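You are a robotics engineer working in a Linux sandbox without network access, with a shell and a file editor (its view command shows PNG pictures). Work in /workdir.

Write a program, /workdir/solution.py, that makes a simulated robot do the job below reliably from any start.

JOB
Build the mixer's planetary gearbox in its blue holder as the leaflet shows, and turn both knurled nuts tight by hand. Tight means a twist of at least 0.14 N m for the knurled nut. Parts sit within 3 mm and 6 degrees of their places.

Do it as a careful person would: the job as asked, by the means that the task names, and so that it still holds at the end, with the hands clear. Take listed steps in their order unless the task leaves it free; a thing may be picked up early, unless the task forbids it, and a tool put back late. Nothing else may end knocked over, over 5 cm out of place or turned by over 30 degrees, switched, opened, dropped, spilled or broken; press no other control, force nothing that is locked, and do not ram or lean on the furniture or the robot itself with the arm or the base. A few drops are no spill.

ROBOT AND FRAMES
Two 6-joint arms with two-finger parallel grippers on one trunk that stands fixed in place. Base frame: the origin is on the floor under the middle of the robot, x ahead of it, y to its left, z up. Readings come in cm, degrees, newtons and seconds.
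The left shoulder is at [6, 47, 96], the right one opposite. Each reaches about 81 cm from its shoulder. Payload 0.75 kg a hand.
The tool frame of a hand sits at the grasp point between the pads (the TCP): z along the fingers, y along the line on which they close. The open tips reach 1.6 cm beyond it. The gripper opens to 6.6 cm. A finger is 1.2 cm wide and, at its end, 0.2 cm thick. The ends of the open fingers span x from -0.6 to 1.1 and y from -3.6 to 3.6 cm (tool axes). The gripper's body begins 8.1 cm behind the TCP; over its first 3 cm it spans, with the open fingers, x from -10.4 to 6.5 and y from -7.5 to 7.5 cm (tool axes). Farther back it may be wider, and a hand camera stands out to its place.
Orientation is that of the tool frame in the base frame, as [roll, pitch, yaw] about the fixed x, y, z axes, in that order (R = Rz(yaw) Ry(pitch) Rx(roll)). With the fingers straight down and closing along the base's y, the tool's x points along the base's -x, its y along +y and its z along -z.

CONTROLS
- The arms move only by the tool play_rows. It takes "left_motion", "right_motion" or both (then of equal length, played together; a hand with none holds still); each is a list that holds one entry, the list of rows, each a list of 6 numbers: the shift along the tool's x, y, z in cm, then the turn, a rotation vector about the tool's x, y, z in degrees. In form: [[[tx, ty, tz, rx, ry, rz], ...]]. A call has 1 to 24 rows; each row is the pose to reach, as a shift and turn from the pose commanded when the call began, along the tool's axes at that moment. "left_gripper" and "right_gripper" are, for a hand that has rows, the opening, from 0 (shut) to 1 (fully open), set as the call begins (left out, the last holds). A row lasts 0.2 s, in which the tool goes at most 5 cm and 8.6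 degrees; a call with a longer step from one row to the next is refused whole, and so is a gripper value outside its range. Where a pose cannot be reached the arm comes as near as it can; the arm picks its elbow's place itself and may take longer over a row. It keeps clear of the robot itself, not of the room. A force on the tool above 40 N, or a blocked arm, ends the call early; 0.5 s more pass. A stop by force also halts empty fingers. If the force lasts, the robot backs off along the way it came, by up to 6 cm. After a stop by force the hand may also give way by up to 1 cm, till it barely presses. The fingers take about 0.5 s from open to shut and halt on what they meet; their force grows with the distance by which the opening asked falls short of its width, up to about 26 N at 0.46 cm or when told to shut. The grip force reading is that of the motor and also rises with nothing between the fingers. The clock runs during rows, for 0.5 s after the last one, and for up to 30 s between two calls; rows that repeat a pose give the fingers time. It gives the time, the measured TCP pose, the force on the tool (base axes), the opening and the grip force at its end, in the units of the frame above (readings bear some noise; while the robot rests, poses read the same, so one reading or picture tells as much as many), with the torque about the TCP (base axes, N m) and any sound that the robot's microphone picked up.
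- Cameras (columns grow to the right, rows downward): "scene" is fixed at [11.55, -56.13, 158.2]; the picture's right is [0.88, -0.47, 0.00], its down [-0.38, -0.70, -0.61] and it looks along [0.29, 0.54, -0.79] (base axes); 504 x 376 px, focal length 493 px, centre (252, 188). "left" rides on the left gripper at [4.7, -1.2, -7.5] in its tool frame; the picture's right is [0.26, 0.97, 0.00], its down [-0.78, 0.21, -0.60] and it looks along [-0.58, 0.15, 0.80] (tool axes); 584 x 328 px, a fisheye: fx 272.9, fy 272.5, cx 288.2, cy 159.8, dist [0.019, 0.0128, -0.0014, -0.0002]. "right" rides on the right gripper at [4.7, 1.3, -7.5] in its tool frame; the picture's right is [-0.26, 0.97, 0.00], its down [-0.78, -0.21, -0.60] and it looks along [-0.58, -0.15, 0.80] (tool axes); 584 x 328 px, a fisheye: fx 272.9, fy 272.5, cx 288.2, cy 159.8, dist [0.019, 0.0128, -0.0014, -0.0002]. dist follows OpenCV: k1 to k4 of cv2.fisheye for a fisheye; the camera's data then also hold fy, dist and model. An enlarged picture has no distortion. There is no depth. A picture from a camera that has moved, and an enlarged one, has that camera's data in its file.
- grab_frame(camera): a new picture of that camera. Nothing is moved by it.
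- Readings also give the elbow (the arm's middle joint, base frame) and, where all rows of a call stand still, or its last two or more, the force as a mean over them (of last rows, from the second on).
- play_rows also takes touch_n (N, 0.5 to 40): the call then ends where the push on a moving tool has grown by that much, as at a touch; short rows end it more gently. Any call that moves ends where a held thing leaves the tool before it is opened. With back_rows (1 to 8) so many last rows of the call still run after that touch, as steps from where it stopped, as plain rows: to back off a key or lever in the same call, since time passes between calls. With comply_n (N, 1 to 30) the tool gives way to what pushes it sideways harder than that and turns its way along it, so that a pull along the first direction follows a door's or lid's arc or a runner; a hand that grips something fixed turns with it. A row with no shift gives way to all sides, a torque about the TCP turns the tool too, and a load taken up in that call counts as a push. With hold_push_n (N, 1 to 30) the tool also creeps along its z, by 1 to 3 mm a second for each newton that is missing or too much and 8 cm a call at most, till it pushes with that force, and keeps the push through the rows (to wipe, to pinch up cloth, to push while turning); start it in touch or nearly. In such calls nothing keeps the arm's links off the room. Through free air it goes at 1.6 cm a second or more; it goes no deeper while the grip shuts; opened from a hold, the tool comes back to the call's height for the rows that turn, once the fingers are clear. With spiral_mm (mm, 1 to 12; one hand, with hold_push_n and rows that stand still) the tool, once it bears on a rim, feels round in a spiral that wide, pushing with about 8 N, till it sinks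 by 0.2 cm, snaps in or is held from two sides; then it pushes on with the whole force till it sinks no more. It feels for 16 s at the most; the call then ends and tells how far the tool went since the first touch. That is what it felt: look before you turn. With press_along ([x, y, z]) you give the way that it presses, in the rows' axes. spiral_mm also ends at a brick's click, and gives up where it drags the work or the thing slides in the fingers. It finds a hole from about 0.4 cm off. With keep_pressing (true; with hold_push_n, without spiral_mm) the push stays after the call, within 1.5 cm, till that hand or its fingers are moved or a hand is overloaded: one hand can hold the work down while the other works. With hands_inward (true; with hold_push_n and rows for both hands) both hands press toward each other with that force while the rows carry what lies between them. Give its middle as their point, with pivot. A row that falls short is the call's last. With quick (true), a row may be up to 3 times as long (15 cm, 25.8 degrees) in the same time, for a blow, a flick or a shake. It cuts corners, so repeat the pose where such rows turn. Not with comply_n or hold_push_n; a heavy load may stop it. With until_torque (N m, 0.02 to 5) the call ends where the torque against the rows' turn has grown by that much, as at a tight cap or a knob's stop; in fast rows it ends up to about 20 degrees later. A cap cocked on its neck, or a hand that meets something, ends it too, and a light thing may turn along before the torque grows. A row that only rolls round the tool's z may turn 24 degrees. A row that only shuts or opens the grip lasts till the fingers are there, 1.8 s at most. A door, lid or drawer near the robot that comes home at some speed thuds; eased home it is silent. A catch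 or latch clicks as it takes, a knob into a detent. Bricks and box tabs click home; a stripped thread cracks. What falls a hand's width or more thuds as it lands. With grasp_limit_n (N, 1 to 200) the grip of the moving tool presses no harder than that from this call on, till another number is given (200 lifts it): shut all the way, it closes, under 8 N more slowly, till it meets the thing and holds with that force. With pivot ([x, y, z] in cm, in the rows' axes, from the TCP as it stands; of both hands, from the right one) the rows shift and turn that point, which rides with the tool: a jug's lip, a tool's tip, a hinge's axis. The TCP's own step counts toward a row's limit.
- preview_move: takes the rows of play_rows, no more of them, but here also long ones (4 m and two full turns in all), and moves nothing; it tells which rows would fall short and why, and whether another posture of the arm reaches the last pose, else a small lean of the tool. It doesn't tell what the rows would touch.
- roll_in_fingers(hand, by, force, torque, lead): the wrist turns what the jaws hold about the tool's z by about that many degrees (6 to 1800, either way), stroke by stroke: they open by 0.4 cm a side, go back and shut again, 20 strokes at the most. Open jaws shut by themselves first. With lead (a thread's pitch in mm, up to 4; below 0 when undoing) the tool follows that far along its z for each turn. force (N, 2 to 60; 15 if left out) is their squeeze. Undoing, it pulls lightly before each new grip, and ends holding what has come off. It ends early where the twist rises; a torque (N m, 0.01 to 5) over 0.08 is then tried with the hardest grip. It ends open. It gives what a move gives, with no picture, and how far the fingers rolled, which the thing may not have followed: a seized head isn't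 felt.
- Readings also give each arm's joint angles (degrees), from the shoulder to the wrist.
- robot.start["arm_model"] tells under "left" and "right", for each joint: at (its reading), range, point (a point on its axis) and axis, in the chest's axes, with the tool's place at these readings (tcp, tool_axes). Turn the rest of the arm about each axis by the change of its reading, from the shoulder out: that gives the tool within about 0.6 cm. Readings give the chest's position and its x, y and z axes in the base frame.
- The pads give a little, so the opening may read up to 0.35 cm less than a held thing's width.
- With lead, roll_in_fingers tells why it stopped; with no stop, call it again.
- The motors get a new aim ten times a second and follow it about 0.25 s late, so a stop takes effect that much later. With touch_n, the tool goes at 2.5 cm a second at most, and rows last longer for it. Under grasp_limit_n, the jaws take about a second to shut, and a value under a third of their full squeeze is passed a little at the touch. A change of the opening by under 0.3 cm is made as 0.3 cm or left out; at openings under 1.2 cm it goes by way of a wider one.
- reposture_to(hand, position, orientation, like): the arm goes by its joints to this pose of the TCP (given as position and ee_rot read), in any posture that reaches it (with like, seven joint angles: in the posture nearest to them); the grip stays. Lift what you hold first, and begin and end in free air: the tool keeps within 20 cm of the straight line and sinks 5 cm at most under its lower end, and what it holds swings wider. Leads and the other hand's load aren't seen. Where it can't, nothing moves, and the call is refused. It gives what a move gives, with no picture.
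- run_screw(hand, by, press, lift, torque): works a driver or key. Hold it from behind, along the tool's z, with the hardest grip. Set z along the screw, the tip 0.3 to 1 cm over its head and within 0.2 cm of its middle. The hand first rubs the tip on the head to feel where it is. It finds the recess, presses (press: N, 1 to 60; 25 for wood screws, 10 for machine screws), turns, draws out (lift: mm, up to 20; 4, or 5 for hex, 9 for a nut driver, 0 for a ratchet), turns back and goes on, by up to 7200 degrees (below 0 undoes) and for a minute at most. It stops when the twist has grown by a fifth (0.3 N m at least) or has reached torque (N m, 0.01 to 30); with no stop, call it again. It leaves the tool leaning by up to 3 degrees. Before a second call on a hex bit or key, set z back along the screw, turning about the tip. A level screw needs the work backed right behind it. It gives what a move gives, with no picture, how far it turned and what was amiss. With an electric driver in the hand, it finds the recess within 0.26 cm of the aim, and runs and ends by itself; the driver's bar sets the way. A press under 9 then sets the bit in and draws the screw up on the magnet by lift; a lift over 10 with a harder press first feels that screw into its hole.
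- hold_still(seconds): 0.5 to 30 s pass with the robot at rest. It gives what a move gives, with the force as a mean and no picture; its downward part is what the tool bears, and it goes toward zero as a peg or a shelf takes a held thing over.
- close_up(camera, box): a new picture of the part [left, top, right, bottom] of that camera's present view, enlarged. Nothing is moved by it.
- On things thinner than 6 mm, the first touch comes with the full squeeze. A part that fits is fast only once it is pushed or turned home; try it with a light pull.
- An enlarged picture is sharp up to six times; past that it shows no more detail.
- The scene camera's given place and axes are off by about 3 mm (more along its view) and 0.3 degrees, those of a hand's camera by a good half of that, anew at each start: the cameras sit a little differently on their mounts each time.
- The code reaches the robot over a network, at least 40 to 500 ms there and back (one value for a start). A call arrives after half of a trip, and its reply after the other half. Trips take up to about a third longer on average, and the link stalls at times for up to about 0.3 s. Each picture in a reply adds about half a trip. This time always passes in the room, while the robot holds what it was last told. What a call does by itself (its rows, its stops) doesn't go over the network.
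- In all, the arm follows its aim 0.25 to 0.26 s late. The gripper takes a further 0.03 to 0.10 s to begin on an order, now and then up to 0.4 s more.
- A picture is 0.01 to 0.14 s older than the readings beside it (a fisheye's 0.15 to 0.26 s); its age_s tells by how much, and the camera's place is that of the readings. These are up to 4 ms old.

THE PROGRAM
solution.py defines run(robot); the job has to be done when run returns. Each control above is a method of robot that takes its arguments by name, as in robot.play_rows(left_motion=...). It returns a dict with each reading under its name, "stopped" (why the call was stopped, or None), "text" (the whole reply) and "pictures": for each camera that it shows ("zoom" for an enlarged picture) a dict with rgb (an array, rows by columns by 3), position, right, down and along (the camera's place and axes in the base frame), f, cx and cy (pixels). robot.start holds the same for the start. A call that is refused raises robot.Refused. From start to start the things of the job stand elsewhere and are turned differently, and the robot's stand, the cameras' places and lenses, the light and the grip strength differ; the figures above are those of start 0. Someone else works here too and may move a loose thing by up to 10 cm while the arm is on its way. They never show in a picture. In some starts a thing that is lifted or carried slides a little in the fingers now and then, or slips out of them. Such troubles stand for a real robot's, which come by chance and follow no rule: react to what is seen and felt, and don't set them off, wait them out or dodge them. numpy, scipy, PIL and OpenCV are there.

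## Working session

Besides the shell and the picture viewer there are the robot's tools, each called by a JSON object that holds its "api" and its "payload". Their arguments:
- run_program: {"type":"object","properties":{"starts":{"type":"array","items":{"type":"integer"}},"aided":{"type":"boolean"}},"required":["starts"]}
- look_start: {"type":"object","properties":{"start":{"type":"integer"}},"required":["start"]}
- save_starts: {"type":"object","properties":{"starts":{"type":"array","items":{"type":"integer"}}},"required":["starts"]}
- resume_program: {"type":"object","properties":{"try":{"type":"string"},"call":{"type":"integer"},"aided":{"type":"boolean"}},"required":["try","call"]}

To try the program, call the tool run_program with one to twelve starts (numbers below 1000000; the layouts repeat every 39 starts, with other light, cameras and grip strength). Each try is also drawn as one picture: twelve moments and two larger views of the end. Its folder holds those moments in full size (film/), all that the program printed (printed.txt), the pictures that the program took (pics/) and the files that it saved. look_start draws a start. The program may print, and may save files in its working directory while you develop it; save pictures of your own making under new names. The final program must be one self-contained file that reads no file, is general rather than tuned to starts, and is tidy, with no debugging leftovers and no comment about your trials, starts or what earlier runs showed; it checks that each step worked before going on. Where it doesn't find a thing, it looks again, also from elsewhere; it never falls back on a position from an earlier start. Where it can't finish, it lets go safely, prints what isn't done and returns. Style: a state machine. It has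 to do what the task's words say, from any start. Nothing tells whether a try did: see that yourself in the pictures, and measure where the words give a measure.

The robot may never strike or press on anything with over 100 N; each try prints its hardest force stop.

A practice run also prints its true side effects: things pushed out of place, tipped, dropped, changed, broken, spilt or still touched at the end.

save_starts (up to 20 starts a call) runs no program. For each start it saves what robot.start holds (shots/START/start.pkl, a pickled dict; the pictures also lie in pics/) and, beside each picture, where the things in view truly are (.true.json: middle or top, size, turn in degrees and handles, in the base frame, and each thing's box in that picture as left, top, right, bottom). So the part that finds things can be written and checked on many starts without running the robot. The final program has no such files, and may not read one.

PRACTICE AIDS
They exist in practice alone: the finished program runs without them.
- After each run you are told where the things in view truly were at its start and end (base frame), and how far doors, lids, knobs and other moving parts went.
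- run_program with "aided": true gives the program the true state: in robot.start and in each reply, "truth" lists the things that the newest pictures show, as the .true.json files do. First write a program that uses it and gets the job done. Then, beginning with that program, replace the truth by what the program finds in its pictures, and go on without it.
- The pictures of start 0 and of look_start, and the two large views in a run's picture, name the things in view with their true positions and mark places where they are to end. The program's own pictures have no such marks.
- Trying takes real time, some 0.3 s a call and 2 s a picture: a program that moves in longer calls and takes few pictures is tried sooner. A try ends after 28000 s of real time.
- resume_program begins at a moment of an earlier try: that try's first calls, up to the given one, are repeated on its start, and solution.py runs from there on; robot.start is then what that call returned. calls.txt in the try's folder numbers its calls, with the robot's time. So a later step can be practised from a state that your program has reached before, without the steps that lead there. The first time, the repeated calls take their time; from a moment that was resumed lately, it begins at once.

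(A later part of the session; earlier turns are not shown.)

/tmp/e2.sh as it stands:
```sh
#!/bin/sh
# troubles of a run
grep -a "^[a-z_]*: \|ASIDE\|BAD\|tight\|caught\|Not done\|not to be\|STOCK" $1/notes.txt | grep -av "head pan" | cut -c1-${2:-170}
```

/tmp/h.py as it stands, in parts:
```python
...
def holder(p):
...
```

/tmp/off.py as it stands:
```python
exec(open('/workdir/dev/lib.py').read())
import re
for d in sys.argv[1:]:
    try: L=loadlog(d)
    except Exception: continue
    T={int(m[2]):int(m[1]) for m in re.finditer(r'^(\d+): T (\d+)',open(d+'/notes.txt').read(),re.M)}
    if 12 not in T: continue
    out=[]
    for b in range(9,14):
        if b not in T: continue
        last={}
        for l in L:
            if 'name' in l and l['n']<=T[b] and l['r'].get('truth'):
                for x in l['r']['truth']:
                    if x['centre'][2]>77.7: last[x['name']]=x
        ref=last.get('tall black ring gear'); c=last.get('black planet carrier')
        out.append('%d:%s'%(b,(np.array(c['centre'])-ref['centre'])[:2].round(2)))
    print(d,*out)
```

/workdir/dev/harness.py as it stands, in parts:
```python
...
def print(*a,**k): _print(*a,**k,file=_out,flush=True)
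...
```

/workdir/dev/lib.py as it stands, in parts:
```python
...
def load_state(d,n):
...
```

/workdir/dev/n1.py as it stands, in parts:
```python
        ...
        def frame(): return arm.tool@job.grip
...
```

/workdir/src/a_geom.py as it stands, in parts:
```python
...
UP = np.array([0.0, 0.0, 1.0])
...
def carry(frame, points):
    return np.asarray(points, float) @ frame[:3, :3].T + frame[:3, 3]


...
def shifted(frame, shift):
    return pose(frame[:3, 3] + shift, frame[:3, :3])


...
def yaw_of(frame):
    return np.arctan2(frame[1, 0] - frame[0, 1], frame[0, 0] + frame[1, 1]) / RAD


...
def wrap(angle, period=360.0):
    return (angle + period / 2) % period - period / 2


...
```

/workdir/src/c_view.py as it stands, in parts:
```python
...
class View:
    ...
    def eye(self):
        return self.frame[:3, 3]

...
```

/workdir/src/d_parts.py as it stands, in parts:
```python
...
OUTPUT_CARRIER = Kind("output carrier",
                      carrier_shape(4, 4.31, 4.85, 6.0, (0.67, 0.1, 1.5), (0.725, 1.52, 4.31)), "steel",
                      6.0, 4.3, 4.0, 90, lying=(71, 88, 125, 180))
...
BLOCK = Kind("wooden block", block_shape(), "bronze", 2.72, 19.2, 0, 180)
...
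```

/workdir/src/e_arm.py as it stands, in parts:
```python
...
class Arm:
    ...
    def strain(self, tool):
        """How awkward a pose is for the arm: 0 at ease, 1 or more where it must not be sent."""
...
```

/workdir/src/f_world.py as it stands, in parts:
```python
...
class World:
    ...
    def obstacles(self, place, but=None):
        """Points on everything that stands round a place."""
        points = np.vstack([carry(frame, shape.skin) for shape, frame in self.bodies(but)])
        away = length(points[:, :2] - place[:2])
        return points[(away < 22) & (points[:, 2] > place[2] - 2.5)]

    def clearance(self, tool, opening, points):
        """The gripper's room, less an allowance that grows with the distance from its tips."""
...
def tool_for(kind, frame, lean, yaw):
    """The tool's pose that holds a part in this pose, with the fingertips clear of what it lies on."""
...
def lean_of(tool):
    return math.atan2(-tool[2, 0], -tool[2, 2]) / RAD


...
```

{"api": "run_program", "payload": {"starts": [27,66,21,26,24,60,65,63], "aided": true}}

```text
start 27: the program ran to its end; ended at 544 s after 284 calls; force stops 0; side effects: none; picture: runs/058_start27/film.png
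truly, at the start (base frame, cm): gearbox housing middle [50.6, 10.6, 77.8], turned -168.0 degrees; large ball bearing middle [36.1, -0.1, 74.4], turned -59.0 degrees; output carrier middle [44.5, -20.8, 77.0], turned -91.0 degrees; black planet carrier middle [54.8, -20.6, 77.3], turned -90.0 degrees; motor pinion middle [38.3, -30.9, 75.9], turned -111.0 degrees; steel planet gear middle [37.4, -21.1, 74.6], turned -83.0 degrees; steel planet gear middle [34.8, -16.1, 74.6], turned -71.0 degrees; steel planet gear middle [32.7, -21.3, 74.6], turned -131.0 degrees; steel planet gear middle [37.7, -29.7, 74.6], turned 62.0 degrees; bronze planet gear middle [41.9, 2.6, 74.5], turned 144.0 degrees; bronze planet gear middle [45.2, -12.9, 74.5], turned -55.0 degrees; bronze planet gear middle [37.6, -12.4, 74.5], turned -94.0 degrees; tall black ring gear middle [36.5, 19.2, 75.0], turned -99.0 degrees; short bronze ring gear middle [49.4, 26.9, 74.7], turned -73.0 degrees; gearbox end cover middle [60.8, 28.8, 74.8], turned 123.0 degrees; small ball bearing middle [55.4, -4.6, 74.4], turned 33.0 degrees
truly, at the end (base frame, cm): gearbox housing middle [50.1, 0.5, 80.2], turned 91.0 degrees; large ball bearing middle [50.1, 0.5, 78.5], turned 11.0 degrees; output carrier middle [50.1, 0.4, 77.8], turned 158.0 degrees; black planet carrier middle [54.8, -20.6, 77.3], turned -90.0 degrees; motor pinion middle [38.3, -30.9, 75.9], turned -111.0 degrees; steel planet gear middle [37.4, -21.1, 74.6], turned -83.0 degrees; steel planet gear middle [34.8, -16.1, 74.6], turned -71.0 degrees; steel planet gear middle [32.7, -21.3, 74.6], turned -131.0 degrees; steel planet gear middle [37.7, -29.7, 74.6], turned 62.0 degrees; bronze planet gear middle [41.9, 2.6, 74.5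], turned 144.0 degrees; bronze planet gear middle [45.2, -12.9, 74.5], turned -55.0 degrees; bronze planet gear middle [37.6, -12.4, 74.5], turned -94.0 degrees; tall black ring gear middle [36.5, 19.2, 75.0], turned -99.0 degrees; short bronze ring gear middle [49.4, 26.9, 74.7], turned -73.0 degrees; gearbox end cover middle [60.8, 28.8, 74.8], turned 123.0 degrees; small ball bearing middle [56.8, -6.9, 74.4], turned 41.0 degrees
built 3 []
real 757 s, cpu 90 s, calls 284

start 66: the program ran to its end; ended at 971 s after 458 calls; force stops 0; side effects: none; picture: runs/058_start66/film.png
truly, at the start (base frame, cm): gearbox housing middle [50.6, 10.6, 77.8], turned -168.0 degrees; large ball bearing middle [36.1, -0.1, 74.4], turned -59.0 degrees; output carrier middle [44.5, -20.8, 77.0], turned -91.0 degrees; black planet carrier middle [54.8, -20.6, 77.3], turned -90.0 degrees; motor pinion middle [38.3, -30.9, 75.9], turned -111.0 degrees; steel planet gear middle [37.4, -21.1, 74.6], turned -83.0 degrees; steel planet gear middle [34.8, -16.1, 74.6], turned -71.0 degrees; steel planet gear middle [32.7, -21.3, 74.6], turned -131.0 degrees; steel planet gear middle [37.7, -29.7, 74.6], turned 62.0 degrees; bronze planet gear middle [41.9, 2.6, 74.5], turned 144.0 degrees; bronze planet gear middle [45.2, -12.9, 74.5], turned -55.0 degrees; bronze planet gear middle [37.6, -12.4, 74.5], turned -94.0 degrees; tall black ring gear middle [36.5, 19.2, 75.0], turned -99.0 degrees; short bronze ring gear middle [49.4, 26.9, 74.7], turned -73.0 degrees; gearbox end cover middle [60.8, 28.9, 74.8], turned 123.0 degrees; small ball bearing middle [55.4, -4.6, 74.4], turned 33.0 degrees
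truly, at the end (base frame, cm): gearbox housing middle [50.1, 0.6, 80.2], turned 90.0 degrees; large ball bearing middle [50.2, 0.6, 78.5], turned 10.0 degrees; output carrier middle [50.2, 0.5, 77.8], turned 160.0 degrees; black planet carrier middle [54.8, -20.6, 77.3], turned -90.0 degrees; motor pinion middle [38.3, -30.9, 75.9], turned -111.0 degrees; steel planet gear middle [37.4, -21.1, 74.6], turned -83.0 degrees; steel planet gear middle [37.3, -16.0, 74.6], turned -71.0 degrees; steel planet gear middle [32.7, -21.3, 74.6], turned -131.0 degrees; steel planet gear middle [37.7, -29.7, 74.6], turned 62.0 degrees; bronze planet gear middle [41.9, 2.6, 74.5], turned 144.0 degrees; bronze planet gear middle [45.2, -12.9, 74.5], turned -55.0 degrees; bronze planet gear middle [37.6, -12.4, 74.5], turned -94.0 degrees; tall black ring gear middle [36.5, 19.2, 75.0], turned -99.0 degrees; short bronze ring gear middle [49.4, 26.9, 74.7], turned -73.0 degrees; gearbox end cover middle [60.8, 28.9, 74.8], turned 123.0 degrees; small ball bearing middle [57.1, -6.7, 74.4], turned 37.0 degrees
built 3 []
real 1488 s, cpu 381 s, calls 458

start 21: the program ran to its end; ended at 872 s after 353 calls; force stops 0; side effects: none; picture: runs/058_start21/film.png
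truly, at the start (base frame, cm): gearbox housing middle [38.9, 2.7, 77.8], turned 4.0 degrees; large ball bearing middle [74.2, 28.6, 74.4], turned -7.0 degrees; output carrier middle [62.1, -4.9, 75.6], turned -86.0 degrees; black planet carrier middle [60.5, -21.1, 77.3], turned -92.0 degrees; motor pinion middle [36.8, -23.8, 75.9], turned 144.0 degrees; steel planet gear middle [41.6, -14.4, 74.6], turned -77.0 degrees; steel planet gear middle [43.1, -22.3, 74.6], turned -69.0 degrees; steel planet gear middle [52.1, -16.2, 74.6], turned -69.0 degrees; steel planet gear middle [43.9, -29.8, 74.6], turned -70.0 degrees; bronze planet gear middle [44.0, -3.6, 74.5], turned 88.0 degrees; bronze planet gear middle [41.4, -9.0, 74.5], turned -104.0 degrees; bronze planet gear middle [51.7, -20.9, 74.5], turned -98.0 degrees; tall black ring gear middle [45.5, 21.0, 75.0], turned -35.0 degrees; short bronze ring gear middle [57.1, 15.1, 74.7], turned 41.0 degrees; gearbox end cover middle [58.7, 28.0, 74.8], turned -90.0 degrees; small ball bearing middle [49.0, 9.0, 74.4], turned 169.0 degrees
truly, at the end (base frame, cm): gearbox housing middle [55.1, 0.6, 80.2], turned -90.0 degrees; large ball bearing middle [55.0, 0.6, 78.6], turned -58.0 degrees; output carrier middle [62.1, -4.9, 75.6], turned -86.0 degrees; black planet carrier middle [60.5, -21.1, 77.3], turned -92.0 degrees; motor pinion middle [36.8, -23.8, 75.9], turned 144.0 degrees; steel planet gear middle [41.6, -14.4, 74.6], turned -77.0 degrees; steel planet gear middle [43.1, -22.3, 74.6], turned -69.0 degrees; steel planet gear middle [52.1, -16.2, 74.6], turned -69.0 degrees; steel planet gear middle [43.9, -29.8, 74.6], turned -70.0 degrees; bronze planet gear middle [44.0, -3.6, 74.5], turned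 88.0 degrees; bronze planet gear middle [41.4, -9.0, 74.5], turned -104.0 degrees; bronze planet gear middle [51.7, -20.9, 74.5], turned -98.0 degrees; tall black ring gear middle [45.5, 21.0, 75.0], turned -35.0 degrees; short bronze ring gear middle [57.1, 15.1, 74.7], turned 41.0 degrees; gearbox end cover middle [58.7, 28.0, 74.8], turned -90.0 degrees; small ball bearing middle [49.0, 9.0, 74.4], turned 169.0 degrees
built 2 []
real 1397 s, cpu 415 s, calls 353

start 26: the program ran to its end; ended at 737 s after 405 calls; force stops 0; side effects: none; picture: runs/058_start26/film.png
truly, at the start (base frame, cm): gearbox housing middle [46.6, 19.4, 77.8], turned 67.0 degrees; large ball bearing middle [57.9, 19.7, 74.4], turned -25.0 degrees; output carrier middle [46.0, -21.5, 77.0], turned 22.0 degrees; black planet carrier middle [59.6, -13.8, 77.3], turned -90.0 degrees; motor pinion middle [47.3, -12.6, 75.9], turned -89.0 degrees; steel planet gear middle [42.3, 7.1, 74.6], turned -42.0 degrees; steel planet gear middle [41.7, -13.7, 74.6], turned -123.0 degrees; steel planet gear middle [52.3, -31.9, 74.6], turned -5.0 degrees; steel planet gear middle [48.3, -34.7, 74.6], turned -159.0 degrees; bronze planet gear middle [38.6, 0.2, 74.5], turned 79.0 degrees; bronze planet gear middle [45.5, -7.0, 74.5], turned -108.0 degrees; bronze planet gear middle [53.3, -3.9, 74.5], turned -88.0 degrees; tall black ring gear middle [42.7, 31.3, 75.0], turned -93.0 degrees; short bronze ring gear middle [55.1, 32.2, 74.7], turned -98.0 degrees; gearbox end cover middle [68.1, 31.7, 74.8], turned 45.0 degrees; small ball bearing middle [60.4, -33.5, 74.4], turned -103.0 degrees
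truly, at the end (base frame, cm): gearbox housing middle [55.1, 5.5, 80.2], turned 90.0 degrees; output carrier middle [55.1, 5.5, 77.8], turned 165.0 degrees; black planet carrier middle [59.6, -13.8, 77.3], turned -90.0 degrees; motor pinion middle [47.3, -12.6, 75.9], turned -89.0 degrees; steel planet gear middle [42.3, 7.1, 74.6], turned -42.0 degrees; steel planet gear middle [41.7, -13.7, 74.6], turned -123.0 degrees; steel planet gear middle [52.3, -31.9, 74.6], turned -5.0 degrees; steel planet gear middle [48.3, -34.7, 74.6], turned -159.0 degrees; bronze planet gear middle [38.6, 0.2, 74.5], turned 79.0 degrees; bronze planet gear middle [45.5, -7.0, 74.5], turned -108.0 degrees; bronze planet gear middle [53.3, -3.9, 74.5], turned -88.0 degrees; tall black ring gear middle [42.7, 31.3, 75.0], turned -93.0 degrees; short bronze ring gear middle [55.1, 32.2, 74.7], turned -98.0 degrees; gearbox end cover middle [68.1, 31.7, 74.8], turned 45.0 degrees; small ball bearing middle [61.7, -31.2, 74.4], turned -109.0 degrees; knurled nut middle [51.7, -8.6, 74.9], turned -34.0 degrees
built 3 []
real 1144 s, cpu 209 s, calls 405

start 24: the program ran to its end; ended at 505 s after 266 calls; force stops 0; side effects: none; picture: runs/058_start24/film.png
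truly, at the start (base frame, cm): gearbox housing middle [47.7, 17.1, 77.8], turned -21.0 degrees; large ball bearing middle [44.0, 9.2, 74.4], turned -82.0 degrees; output carrier middle [64.4, -23.3, 77.0], turned -24.0 degrees; black planet carrier middle [52.9, -12.6, 77.3], turned -93.0 degrees; motor pinion middle [41.9, -22.0, 75.9], turned 121.0 degrees; steel planet gear middle [33.7, -3.9, 74.6], turned 60.0 degrees; steel planet gear middle [37.3, -7.9, 74.6], turned -160.0 degrees; steel planet gear middle [34.8, -17.9, 74.6], turned -93.0 degrees; steel planet gear middle [33.3, -23.0, 74.6], turned 102.0 degrees; bronze planet gear middle [39.9, 1.7, 74.5], turned -178.0 degrees; bronze planet gear middle [41.9, -7.7, 74.5], turned -107.0 degrees; bronze planet gear middle [38.8, -2.6, 74.5], turned -144.0 degrees; tall black ring gear middle [37.2, 30.9, 75.0], turned 166.0 degrees; short bronze ring gear middle [47.3, 29.0, 74.7], turned -102.0 degrees; gearbox end cover middle [35.5, 11.7, 74.8], turned -23.0 degrees; small ball bearing middle [58.6, -24.4, 74.4], turned -78.0 degrees
truly, at the end (base frame, cm): gearbox housing middle [50.1, 5.5, 80.2], turned -90.0 degrees; large ball bearing middle [50.1, 5.5, 78.5], turned -156.0 degrees; output carrier middle [50.1, 5.6, 77.8], turned 75.0 degrees; black planet carrier middle [52.9, -12.6, 77.3], turned -93.0 degrees; motor pinion middle [41.9, -22.0, 75.9], turned 121.0 degrees; steel planet gear middle [33.7, -3.9, 74.6], turned 60.0 degrees; steel planet gear middle [37.3, -7.9, 74.6], turned -160.0 degrees; steel planet gear middle [34.8, -17.9, 74.6], turned -93.0 degrees; steel planet gear middle [33.3, -23.0, 74.6], turned 102.0 degrees; bronze planet gear middle [39.9, 1.7, 74.5],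 turned -178.0 degrees; bronze planet gear middle [41.9, -7.7, 74.5], turned -107.0 degrees; bronze planet gear middle [38.8, -2.6, 74.5], turned -144.0 degrees; tall black ring gear middle [37.2, 30.9, 75.0], turned 166.0 degrees; short bronze ring gear middle [47.3, 29.0, 74.7], turned -102.0 degrees; gearbox end cover middle [35.5, 11.7, 74.8], turned -23.0 degrees; small ball bearing middle [61.1, -22.7, 74.4], turned -77.0 degrees
built 3 []
real 757 s, cpu 87 s, calls 266

start 60: the program ran to its end; ended at 1029 s after 366 calls; force stops 0; side effects: none; picture: runs/058_start60/film.png
truly, at the start (base frame, cm): gearbox housing middle [38.9, 2.6, 77.8], turned 4.0 degrees; large ball bearing middle [74.2, 28.6, 74.4], turned -7.0 degrees; output carrier middle [62.1, -5.0, 75.6], turned -86.0 degrees; black planet carrier middle [60.5, -21.2, 77.3], turned -92.0 degrees; motor pinion middle [36.8, -23.8, 75.9], turned 144.0 degrees; steel planet gear middle [41.6, -14.4, 74.6], turned -77.0 degrees; steel planet gear middle [43.1, -22.3, 74.6], turned -69.0 degrees; steel planet gear middle [52.1, -16.3, 74.6], turned -70.0 degrees; steel planet gear middle [43.9, -29.8, 74.6], turned -70.0 degrees; bronze planet gear middle [44.0, -3.6, 74.5], turned 88.0 degrees; bronze planet gear middle [41.4, -9.1, 74.5], turned -104.0 degrees; bronze planet gear middle [51.7, -20.9, 74.5], turned -98.0 degrees; tall black ring gear middle [45.5, 21.0, 75.0], turned -35.0 degrees; short bronze ring gear middle [57.1, 15.1, 74.7], turned 41.0 degrees; gearbox end cover middle [58.7, 27.9, 74.8], turned -90.0 degrees; small ball bearing middle [49.0, 9.0, 74.4], turned 169.0 degrees
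truly, at the end (base frame, cm): gearbox housing middle [55.1, 0.6, 80.2], turned -92.0 degrees; large ball bearing middle [55.1, 0.6, 78.6], turned -59.0 degrees; output carrier middle [62.1, -5.0, 75.6], turned -86.0 degrees; black planet carrier middle [60.5, -21.2, 77.3], turned -92.0 degrees; motor pinion middle [36.8, -23.8, 75.9], turned 144.0 degrees; steel planet gear middle [41.6, -14.4, 74.6], turned -77.0 degrees; steel planet gear middle [43.1, -22.3, 74.6], turned -69.0 degrees; steel planet gear middle [52.1, -16.3, 74.6], turned -70.0 degrees; steel planet gear middle [43.9, -29.8, 74.6], turned -70.0 degrees; bronze planet gear middle [44.0, -3.6, 74.5], turned 88.0 degrees; bronze planet gear middle [41.4, -9.1, 74.5], turned -104.0 degrees; bronze planet gear middle [51.7, -20.9, 74.5], turned -98.0 degrees; tall black ring gear middle [45.5, 21.0, 75.0], turned -35.0 degrees; short bronze ring gear middle [57.1, 15.1, 74.7], turned 41.0 degrees; gearbox end cover middle [58.7, 27.9, 74.8], turned -90.0 degrees; small ball bearing middle [49.0, 9.0, 74.4], turned 169.0 degrees
built 2 []
real 1561 s, cpu 461 s, calls 366

start 65: the program ran to its end; ended at 636 s after 359 calls; force stops 0; side effects: none; picture: runs/058_start65/film.png
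truly, at the start (base frame, cm): gearbox housing middle [46.6, 19.4, 77.8], turned 67.0 degrees; large ball bearing middle [57.9, 19.7, 74.4], turned -25.0 degrees; output carrier middle [46.0, -21.5, 77.0], turned 22.0 degrees; black planet carrier middle [59.6, -13.8, 77.3], turned -90.0 degrees; motor pinion middle [47.3, -12.6, 75.9], turned -89.0 degrees; steel planet gear middle [42.3, 7.1, 74.6], turned -42.0 degrees; steel planet gear middle [41.7, -13.7, 74.6], turned -123.0 degrees; steel planet gear middle [52.3, -31.9, 74.6], turned -5.0 degrees; steel planet gear middle [48.3, -34.7, 74.6], turned -159.0 degrees; bronze planet gear middle [38.6, 0.2, 74.5], turned 79.0 degrees; bronze planet gear middle [45.5, -7.0, 74.5], turned -108.0 degrees; bronze planet gear middle [53.3, -3.9, 74.5], turned -88.0 degrees; tall black ring gear middle [42.7, 31.3, 75.0], turned -93.0 degrees; short bronze ring gear middle [55.1, 32.2, 74.7], turned -98.0 degrees; gearbox end cover middle [68.1, 31.7, 74.8], turned 45.0 degrees; small ball bearing middle [60.4, -33.5, 74.4], turned -103.0 degrees
truly, at the end (base frame, cm): gearbox housing middle [55.1, 5.5, 80.2], turned -90.0 degrees; output carrier middle [55.1, 5.6, 77.8], turned 154.0 degrees; black planet carrier middle [59.6, -13.8, 77.3], turned -90.0 degrees; motor pinion middle [47.3, -12.6, 75.9], turned -89.0 degrees; steel planet gear middle [42.3, 7.1, 74.6], turned -42.0 degrees; steel planet gear middle [41.7, -13.7, 74.6], turned -123.0 degrees; steel planet gear middle [52.3, -31.9, 74.6], turned -5.0 degrees; steel planet gear middle [48.3, -34.7, 74.6], turned -159.0 degrees; bronze planet gear middle [38.6, 0.2, 74.5], turned 79.0 degrees; bronze planet gear middle [45.5, -7.0, 74.5], turned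 -108.0 degrees; bronze planet gear middle [53.3, -3.9, 74.5], turned -88.0 degrees; tall black ring gear middle [42.7, 31.3, 75.0], turned -93.0 degrees; short bronze ring gear middle [55.1, 32.2, 74.7], turned -98.0 degrees; gearbox end cover middle [68.1, 31.7, 74.8], turned 45.0 degrees; small ball bearing middle [62.8, -31.9, 74.4], turned -100.0 degrees; knurled nut middle [51.7, -8.6, 74.9], turned -34.0 degrees
built 3 []
real 1010 s, cpu 178 s, calls 359

start 63: the program ran to its end; ended at 635 s after 310 calls; force stops 0; side effects: none; picture: runs/058_start63/film.png
truly, at the start (base frame, cm): gearbox housing middle [47.7, 17.1, 77.8], turned -21.0 degrees; large ball bearing middle [44.0, 9.2, 74.4], turned -82.0 degrees; output carrier middle [64.4, -23.3, 77.0], turned -24.0 degrees; black planet carrier middle [52.9, -12.6, 77.3], turned -93.0 degrees; motor pinion middle [41.9, -22.0, 75.9], turned 121.0 degrees; steel planet gear middle [33.7, -3.9, 74.6], turned 60.0 degrees; steel planet gear middle [37.3, -7.9, 74.6], turned -160.0 degrees; steel planet gear middle [34.8, -17.9, 74.6], turned -93.0 degrees; steel planet gear middle [33.3, -23.0, 74.6], turned 102.0 degrees; bronze planet gear middle [39.9, 1.7, 74.5], turned -178.0 degrees; bronze planet gear middle [41.9, -7.7, 74.5], turned -107.0 degrees; bronze planet gear middle [38.8, -2.6, 74.5], turned -144.0 degrees; tall black ring gear middle [37.2, 30.9, 75.0], turned 166.0 degrees; short bronze ring gear middle [47.3, 29.0, 74.7], turned -102.0 degrees; gearbox end cover middle [35.5, 11.7, 74.8], turned -23.0 degrees; small ball bearing middle [58.6, -24.4, 74.4], turned -78.0 degrees
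truly, at the end (base frame, cm): gearbox housing middle [50.1, 5.5, 80.2], turned -90.0 degrees; large ball bearing middle [50.1, 5.6, 78.5], turned -158.0 degrees; output carrier middle [50.1, 5.5, 77.8], turned -78.0 degrees; black planet carrier middle [52.9, -12.6, 77.3], turned -93.0 degrees; motor pinion middle [41.9, -22.0, 75.9], turned 121.0 degrees; steel planet gear middle [35.9, 3.4, 74.6], turned 4.0 degrees; steel planet gear middle [37.3, -7.9, 74.6], turned -160.0 degrees; steel planet gear middle [34.8, -17.9, 74.6], turned -93.0 degrees; steel planet gear middle [33.3, -23.0, 74.6], turned 102.0 degrees; bronze planet gear middle [39.9, 1.7, 74.5], turned -178.0 degrees; bronze planet gear middle [41.9, -7.7, 74.5], turned -107.0 degrees; bronze planet gear middle [38.8, -2.6, 74.5], turned -144.0 degrees; tall black ring gear middle [37.2, 30.9, 75.0], turned 166.0 degrees; short bronze ring gear middle [47.3, 29.0, 74.7], turned -102.0 degrees; gearbox end cover middle [35.5, 11.7, 74.8], turned -23.0 degrees; small ball bearing middle [59.0, -24.7, 74.4], turned -75.0 degrees
built 3 []
real 890 s, cpu 104 s, calls 310
```

```bash
cd /workdir; for s in 21 60 66 26 65 63 24 27; do echo "== $s"; sh /tmp/e2.sh runs/058_start$s 200; grep -a "DRAG\|drag \|held thing" runs/058_start$s/notes.txt | cut -c1-420; done
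```

```text
== 21
200: STOCK [('output carrier', [59.3, -4.6, 74.8], 74), ('black planet carrier', [60.6, -21.3, 76.0], 0)] 19 []
choose: there is no way to bring the output carrier to its place
choose: there is no way to bring the output carrier to its place
choose: there is no way to bring the output carrier to its place
choose: there is no way to bring the output carrier to its place
Not done: output carrier, steel planet, steel planet, steel planet, steel planet, tall black ring gear, black planet carrier, bronze planet, bronze planet, bronze planet, short bronze ring gear, motor
== 60
197: STOCK [('output carrier', [59.7, -4.8, 74.6], 70), ('black planet carrier', [60.7, -21.3, 76.0], 0)] 19 []
choose: there is no way to bring the output carrier to its place
choose: there is no way to bring the output carrier to its place
choose: there is no way to bring the output carrier to its place
choose: there is no way to bring the output carrier to its place
Not done: output carrier, steel planet, steel planet, steel planet, steel planet, tall black ring gear, black planet carrier, bronze planet, bronze planet, bronze planet, short bronze ring gear, motor
== 66
235: STOCK [('black planet carrier', [54.8, -20.6, 76.0], 0)] 19 []
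384: DRAGTEST small bearing [55.47 -4.62 74.35] [56.97 -7.22 74.  ]
384: == small bearing right 30 70 70 4.68 DRAG [55.47 -4.62 74.35] 0.00
413: drag 2.99/0.44/0 2.99/0.44/-0 2.96/0.52/-1 2.98/0.33/-1 2.98/0.16/-0 3.01/0.14/-1 3.02/0.07/1 3.04/0.04/4 3.01/0.04/-1 2.89/-0.05/2 2.29/-0.21/1 2.26/-0.23/1 2.17/-0.27/2 2.07/-0.26/2 1.93/-0.26/2 1.80/-0.27/4 1.77/-0.27/3 1.07/-0.25/2 0.92/-0.23/-0 0.91/-0.24/2 0.32/-0.23/1 0.18/-0.28/2
427: DRAGTEST steel planet [ 34.78 -15.97  74.6 ] [ 37.78 -15.97  74.  ]
427: == steel planet right -10 0 0 1.01 DRAG [ 34.78 -15.97  74.6 ] 0.00
448: drag 3.06/0.55/0 3.04/0.32/0 2.98/0.21/0 2.95/0.16/-0 2.94/-0.01/0 2.84/-0.09/2 2.83/-0.10/6 2.74/-0.09/6 2.36/-0.11/6 2.28/-0.08/5 1.63/-0.09/5 1.26/-0.12/4 0.59/-0.08/3 0.25/-0.11/8
== 26
179: STOCK [('black planet carrier', [59.4, -14.0, 76.0], 0)] 19 []
pick: the housing is not where it was
drag: the steel planet is not where it was
359: DRAGTEST small bearing [ 60.61 -33.58  74.35] [ 62.11 -30.98  74.  ]
359: == small bearing right -10 150 150 1.01 DRAG [ 60.61 -33.58  74.35] 0.00
380: drag 2.96/0.43/0 2.89/0.39/-0 2.93/0.27/-1 2.96/0.07/3 2.95/0.06/3 2.80/0.07/3 2.47/0.09/4 2.18/0.06/4 1.89/0.06/5 1.55/0.05/4 1.10/0.06/5 0.56/0.03/3 0.16/0.05/4
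386: DRAGTEST steel planet [42.56  6.93 74.6 ] [45.56  6.93 74.  ]
386: == steel planet left -10 40 40 1.01 DRAG [42.56  6.93 74.6 ] 0.00
== 65
166: STOCK [('black planet carrier', [59.9, -13.6, 76.0], 0)] 19 []
drag: the steel planet is not where it was
311: DRAGTEST small bearing [ 60.71 -33.34  74.35] [ 63.   -31.41  74.  ]
311: == small bearing right -10 160 160 1.01 DRAG [ 60.71 -33.34  74.35] 0.00
334: drag 2.99/0.55/0 2.99/0.54/-0 3.10/0.24/0 3.02/0.17/-1 2.91/0.12/4 2.57/0.12/3 2.11/0.12/1 1.84/0.10/4 1.42/0.11/3 1.07/0.11/5 0.65/0.11/5 0.33/0.09/6 0.28/0.10/5
340: DRAGTEST steel planet [42.69  7.17 74.6 ] [45.69  7.17 74.  ]
340: == steel planet left -10 40 40 1.01 DRAG [42.69  7.17 74.6 ] 0.00
== 63
84: STOCK [('black planet carrier', [52.7, -12.2, 76.0], 0)] 19 []
pick: stopped in row 7 (right hand): the held thing left the tool; the commanded pose is now the measured one
drag: the steel planet is not where it was
198: !! play_rows ['stopped in row 7 (right hand): the held thing left the tool; the commanded pose is now the measured one']
pick: stopped in row 7 (right hand): the held thing left the tool; the commanded pose is now the measured one
267: DRAGTEST small bearing [ 56.21 -24.27  74.35] [ 59.21 -24.27  74.  ]
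267: == small bearing right -10 140 140 1.01 DRAG [ 56.21 -24.27  74.35] 0.00
288: drag 3.10/0.42/0 3.14/0.21/0 3.12/0.19/0 3.11/-0.01/1 3.09/-0.04/0 3.09/-0.11/3 3.08/-0.11/5 2.78/-0.13/6 2.35/-0.11/6 1.77/-0.12/2 1.37/-0.14/5 1.01/-0.13/6 0.70/-0.11/6 0.27/-0.14/4
293: DRAGTEST steel planet [33.63 -3.5  74.6 ] [36.44 -2.48 74.  ]
293: == steel planet left -10 60 60 1.01 DRAG [33.63 -3.5  74.6 ] 0.00
== 24
82: STOCK [('black planet carrier', [52.6, -12.4, 76.0], 0)] 19 []
drag: the steel planet is not where it was
217: DRAGTEST small bearing [ 58.42 -24.23  74.35] [ 60.72 -22.3   74.  ]
217: == small bearing right -10 190 190 1.01 DRAG [ 58.42 -24.23  74.35] 0.00
240: drag 2.95/0.50/0 3.09/0.15/-0 3.04/0.07/0 3.11/-0.17/-1 3.09/-0.18/1 3.00/-0.19/2 3.00/-0.20/4 2.61/-0.20/3 2.19/-0.21/6 1.69/-0.23/3 1.32/-0.20/5 0.94/-0.21/6 0.55/-0.22/5 0.33/-0.23/5 0.22/-0.21/5
245: DRAGTEST steel planet [33.42 -3.63 74.6 ] [36.24 -2.61 74.  ]
245: == steel planet left -10 60 60 1.01 DRAG [33.42 -3.63 74.6 ] 0.00
== 27
87: STOCK [('black planet carrier', [54.9, -20.8, 76.0], 0)] 19 []
drag: the steel planet is not where it was
227: DRAGTEST small bearing [55.55 -4.76 74.35] [57.05 -7.36 74.  ]
227: == small bearing right 25 70 70 4.62 DRAG [55.55 -4.76 74.35] 0.00
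255: drag 3.08/0.36/0 2.98/0.24/1 2.97/0.20/3 2.96/0.18/2 2.85/-0.03/2 2.85/-0.23/2 2.85/-0.22/2 2.85/-0.23/2 2.85/-0.23/5 2.81/-0.25/3 2.79/-0.25/3 2.48/-0.24/4 2.10/-0.27/6 1.81/-0.23/3 1.61/-0.24/3 1.48/-0.23/4 1.14/-0.23/4 0.38/-0.18/4 0.34/-0.21/6 0.32/-0.25/4 0.19/-0.20/3
265: DRAGTEST steel planet [ 34.87 -16.16  74.6 ] [ 37.87 -16.16  74.  ]
265: == steel planet right -10 0 0 1.01 DRAG [ 34.87 -16.16  74.6 ] 0.00
```

View /workdir/runs/058_start60/film.png

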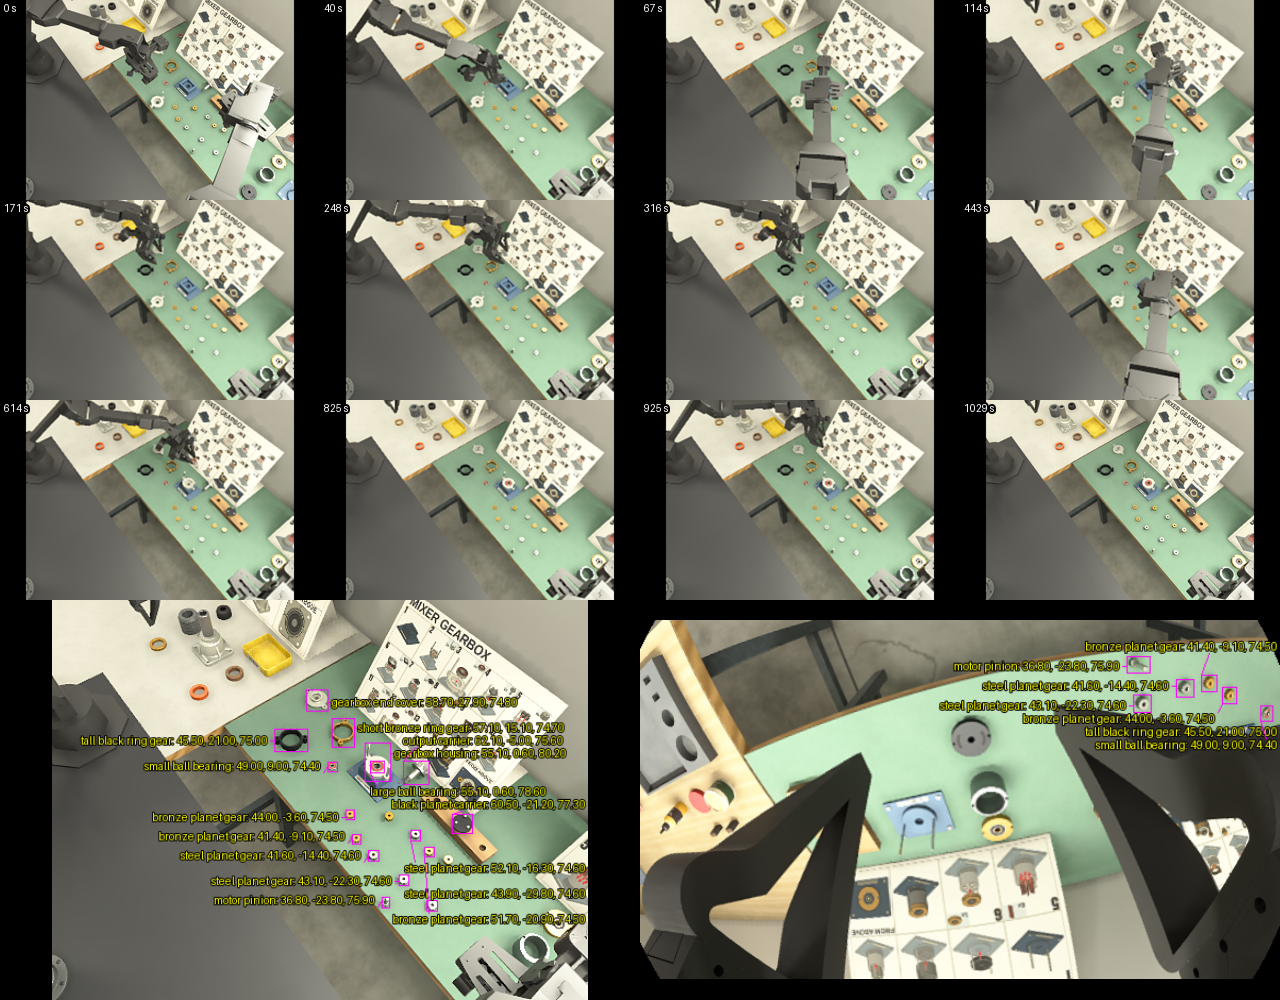

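```bash
cd /workdir; ls runs/058_start60/state*; cat > /tmp/c21.py <<'P'
exec(open('/workdir/dev/lib.py').read())
d='runs/058_start60'
ns=sorted(int(f[-8:-4]) for f in glob.glob(d+'/state_*'))
for n in (ns[0],ns[-1]):
    job=load_state(d,n); w=job.world
    b=[t for t in w.things if t.kind is OUTPUT_CARRIER][0]
    print(n,b.frame[:3,3],b.frame[:3,2],w.foot,w.holder[:3,3],[(t.frame[:3,3],yaw_of(t.frame)) for t in w.things if t.kind is BLOCK])
    for kind,op in ((OUTPUT_CARRIER,5.9),(OUTPUT_CARRIER,5.1),(replace(OUTPUT_CARRIER,width=1.45,grip=2.2),3.0),(replace(OUTPUT_CARRIER,width=1.45,grip=1.2),3.0)):
      pts=w.obstacles(carry(b.frame,UP*kind.grip),b)
      out=[]
      for arm in job.arms:
        arm.correction=np.eye(4)
        for lean in range(-150,151,5):
          for yaw in range(0,360,10):
            if abs(wrap(yaw,180))>40: continue
            tool=tool_for(kind,b.frame,lean,yaw)
            if tool[2,2]>-.3: continue
            st=max(arm.strain(tool),arm.strain(shifted(tool,UP*5)))
            if st<1.3:
                out.append((round(float(w.clearance(tool,op,pts)),2),round(float(w.clearance(tool,op,pts[:0])),2),arm.name,lean,yaw,round(float(st),2),round(lean_of(tool))))
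      print(n,kind.grip,op,len(out),sorted(out)[::-1][:4])
P
python3 /tmp/c21.py; grep -a "output carrier:7" runs/058_start60/notes.txt | head
```

```text
runs/058_start60/state_0197.pkl
runs/058_start60/state_0238.pkl
runs/058_start60/state_0278.pkl
197 [59.68 -4.83 74.62] [ 0.94 -0.    0.33] 65.66312055647623 [55.26  0.65 74.  ] [(array([ 60.88, -20.41,  74.  ]), np.float64(178.1057622793723))]
197 4.0 5.9 41 [(0.11, 2.17, 'right', 115, 10, 1.28, 45), (0.03, 2.24, 'right', 105, 20, 1.12, 36), (-0.11, 0.59, 'right', -115, 190, 1.2, -45), (-0.18, 2.21, 'right', 110, 20, 0.84, 41)]
197 4.0 5.1 41 [(0.23, 1.72, 'right', 105, 20, 1.12, 36), (0.11, 2.1, 'right', 115, 10, 1.28, 45), (0.11, 0.59, 'right', -115, 190, 1.2, -45), (0.0, 1.57, 'right', 110, 20, 0.84, 41)]
197 2.2 3.0 54 [(0.71, 1.6, 'right', -95, 200, 1.26, -26), (0.63, 1.66, 'right', 100, 20, 1.0, 31), (0.63, 1.44, 'right', -100, 200, 0.84, -31), (0.56, 1.52, 'right', 105, 20, 0.68, 36)]
197 1.2 3.0 58 [(0.74, 1.46, 'right', 95, 20, 1.18, 26), (0.7, 1.33, 'right', 100, 20, 0.75, 31), (0.52, 1.19, 'right', 105, 20, 0.48, 36), (0.36, 1.27, 'right', -95, 200, 0.96, -26)]
278 [59.68 -4.83 74.62] [ 0.94 -0.    0.33] 65.66312055647623 [55.26  0.65 74.  ] [(array([ 60.88, -20.41,  74.  ]), np.float64(178.1057622793723))]
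278 4.0 5.9 41 [(-0.53, 2.24, 'right', 105, 20, 1.12, 36), (-0.67, 1.41, 'right', 100, 30, 1.09, 32), (-0.74, 1.6, 'right', 105, 30, 0.76, 37), (-0.95, 1.29, 'right', 110, 30, 0.93, 42)]
278 4.0 5.1 41 [(-0.35, 1.15, 'right', 100, 30, 1.09, 32), (-0.53, 1.72, 'right', 105, 20, 1.12, 36), (-0.56, 1.01, 'right', 105, 30, 0.76, 37), (-0.74, 0.87, 'right', 110, 30, 0.93, 42)]
278 2.2 3.0 54 [(-0.05, 1.22, 'right', 95, 30, 1.02, 27), (-0.22, 1.1, 'right', 100, 30, 0.65, 32), (-0.32, 0.97, 'right', 105, 30, 0.7, 37), (-0.36, 1.03, 'right', -95, 210, 0.83, -27)]
278 1.2 3.0 58 [(-0.13, 1.0, 'right', 90, 30, 1.26, 22), (-0.27, 0.84, 'right', -90, 210, 1.01, -22), (-0.31, 1.46, 'right', 95, 20, 1.18, 26), (-0.32, 0.89, 'right', 95, 30, 0.77, 27)]
104:   ident 6.5 output carrier:70/0.98
298:   ident 6.7 output carrier:71/1.10
345:   ident 6.3 output carrier:71/0.97
354:   ident 6.1 output carrier:73/0.73
```

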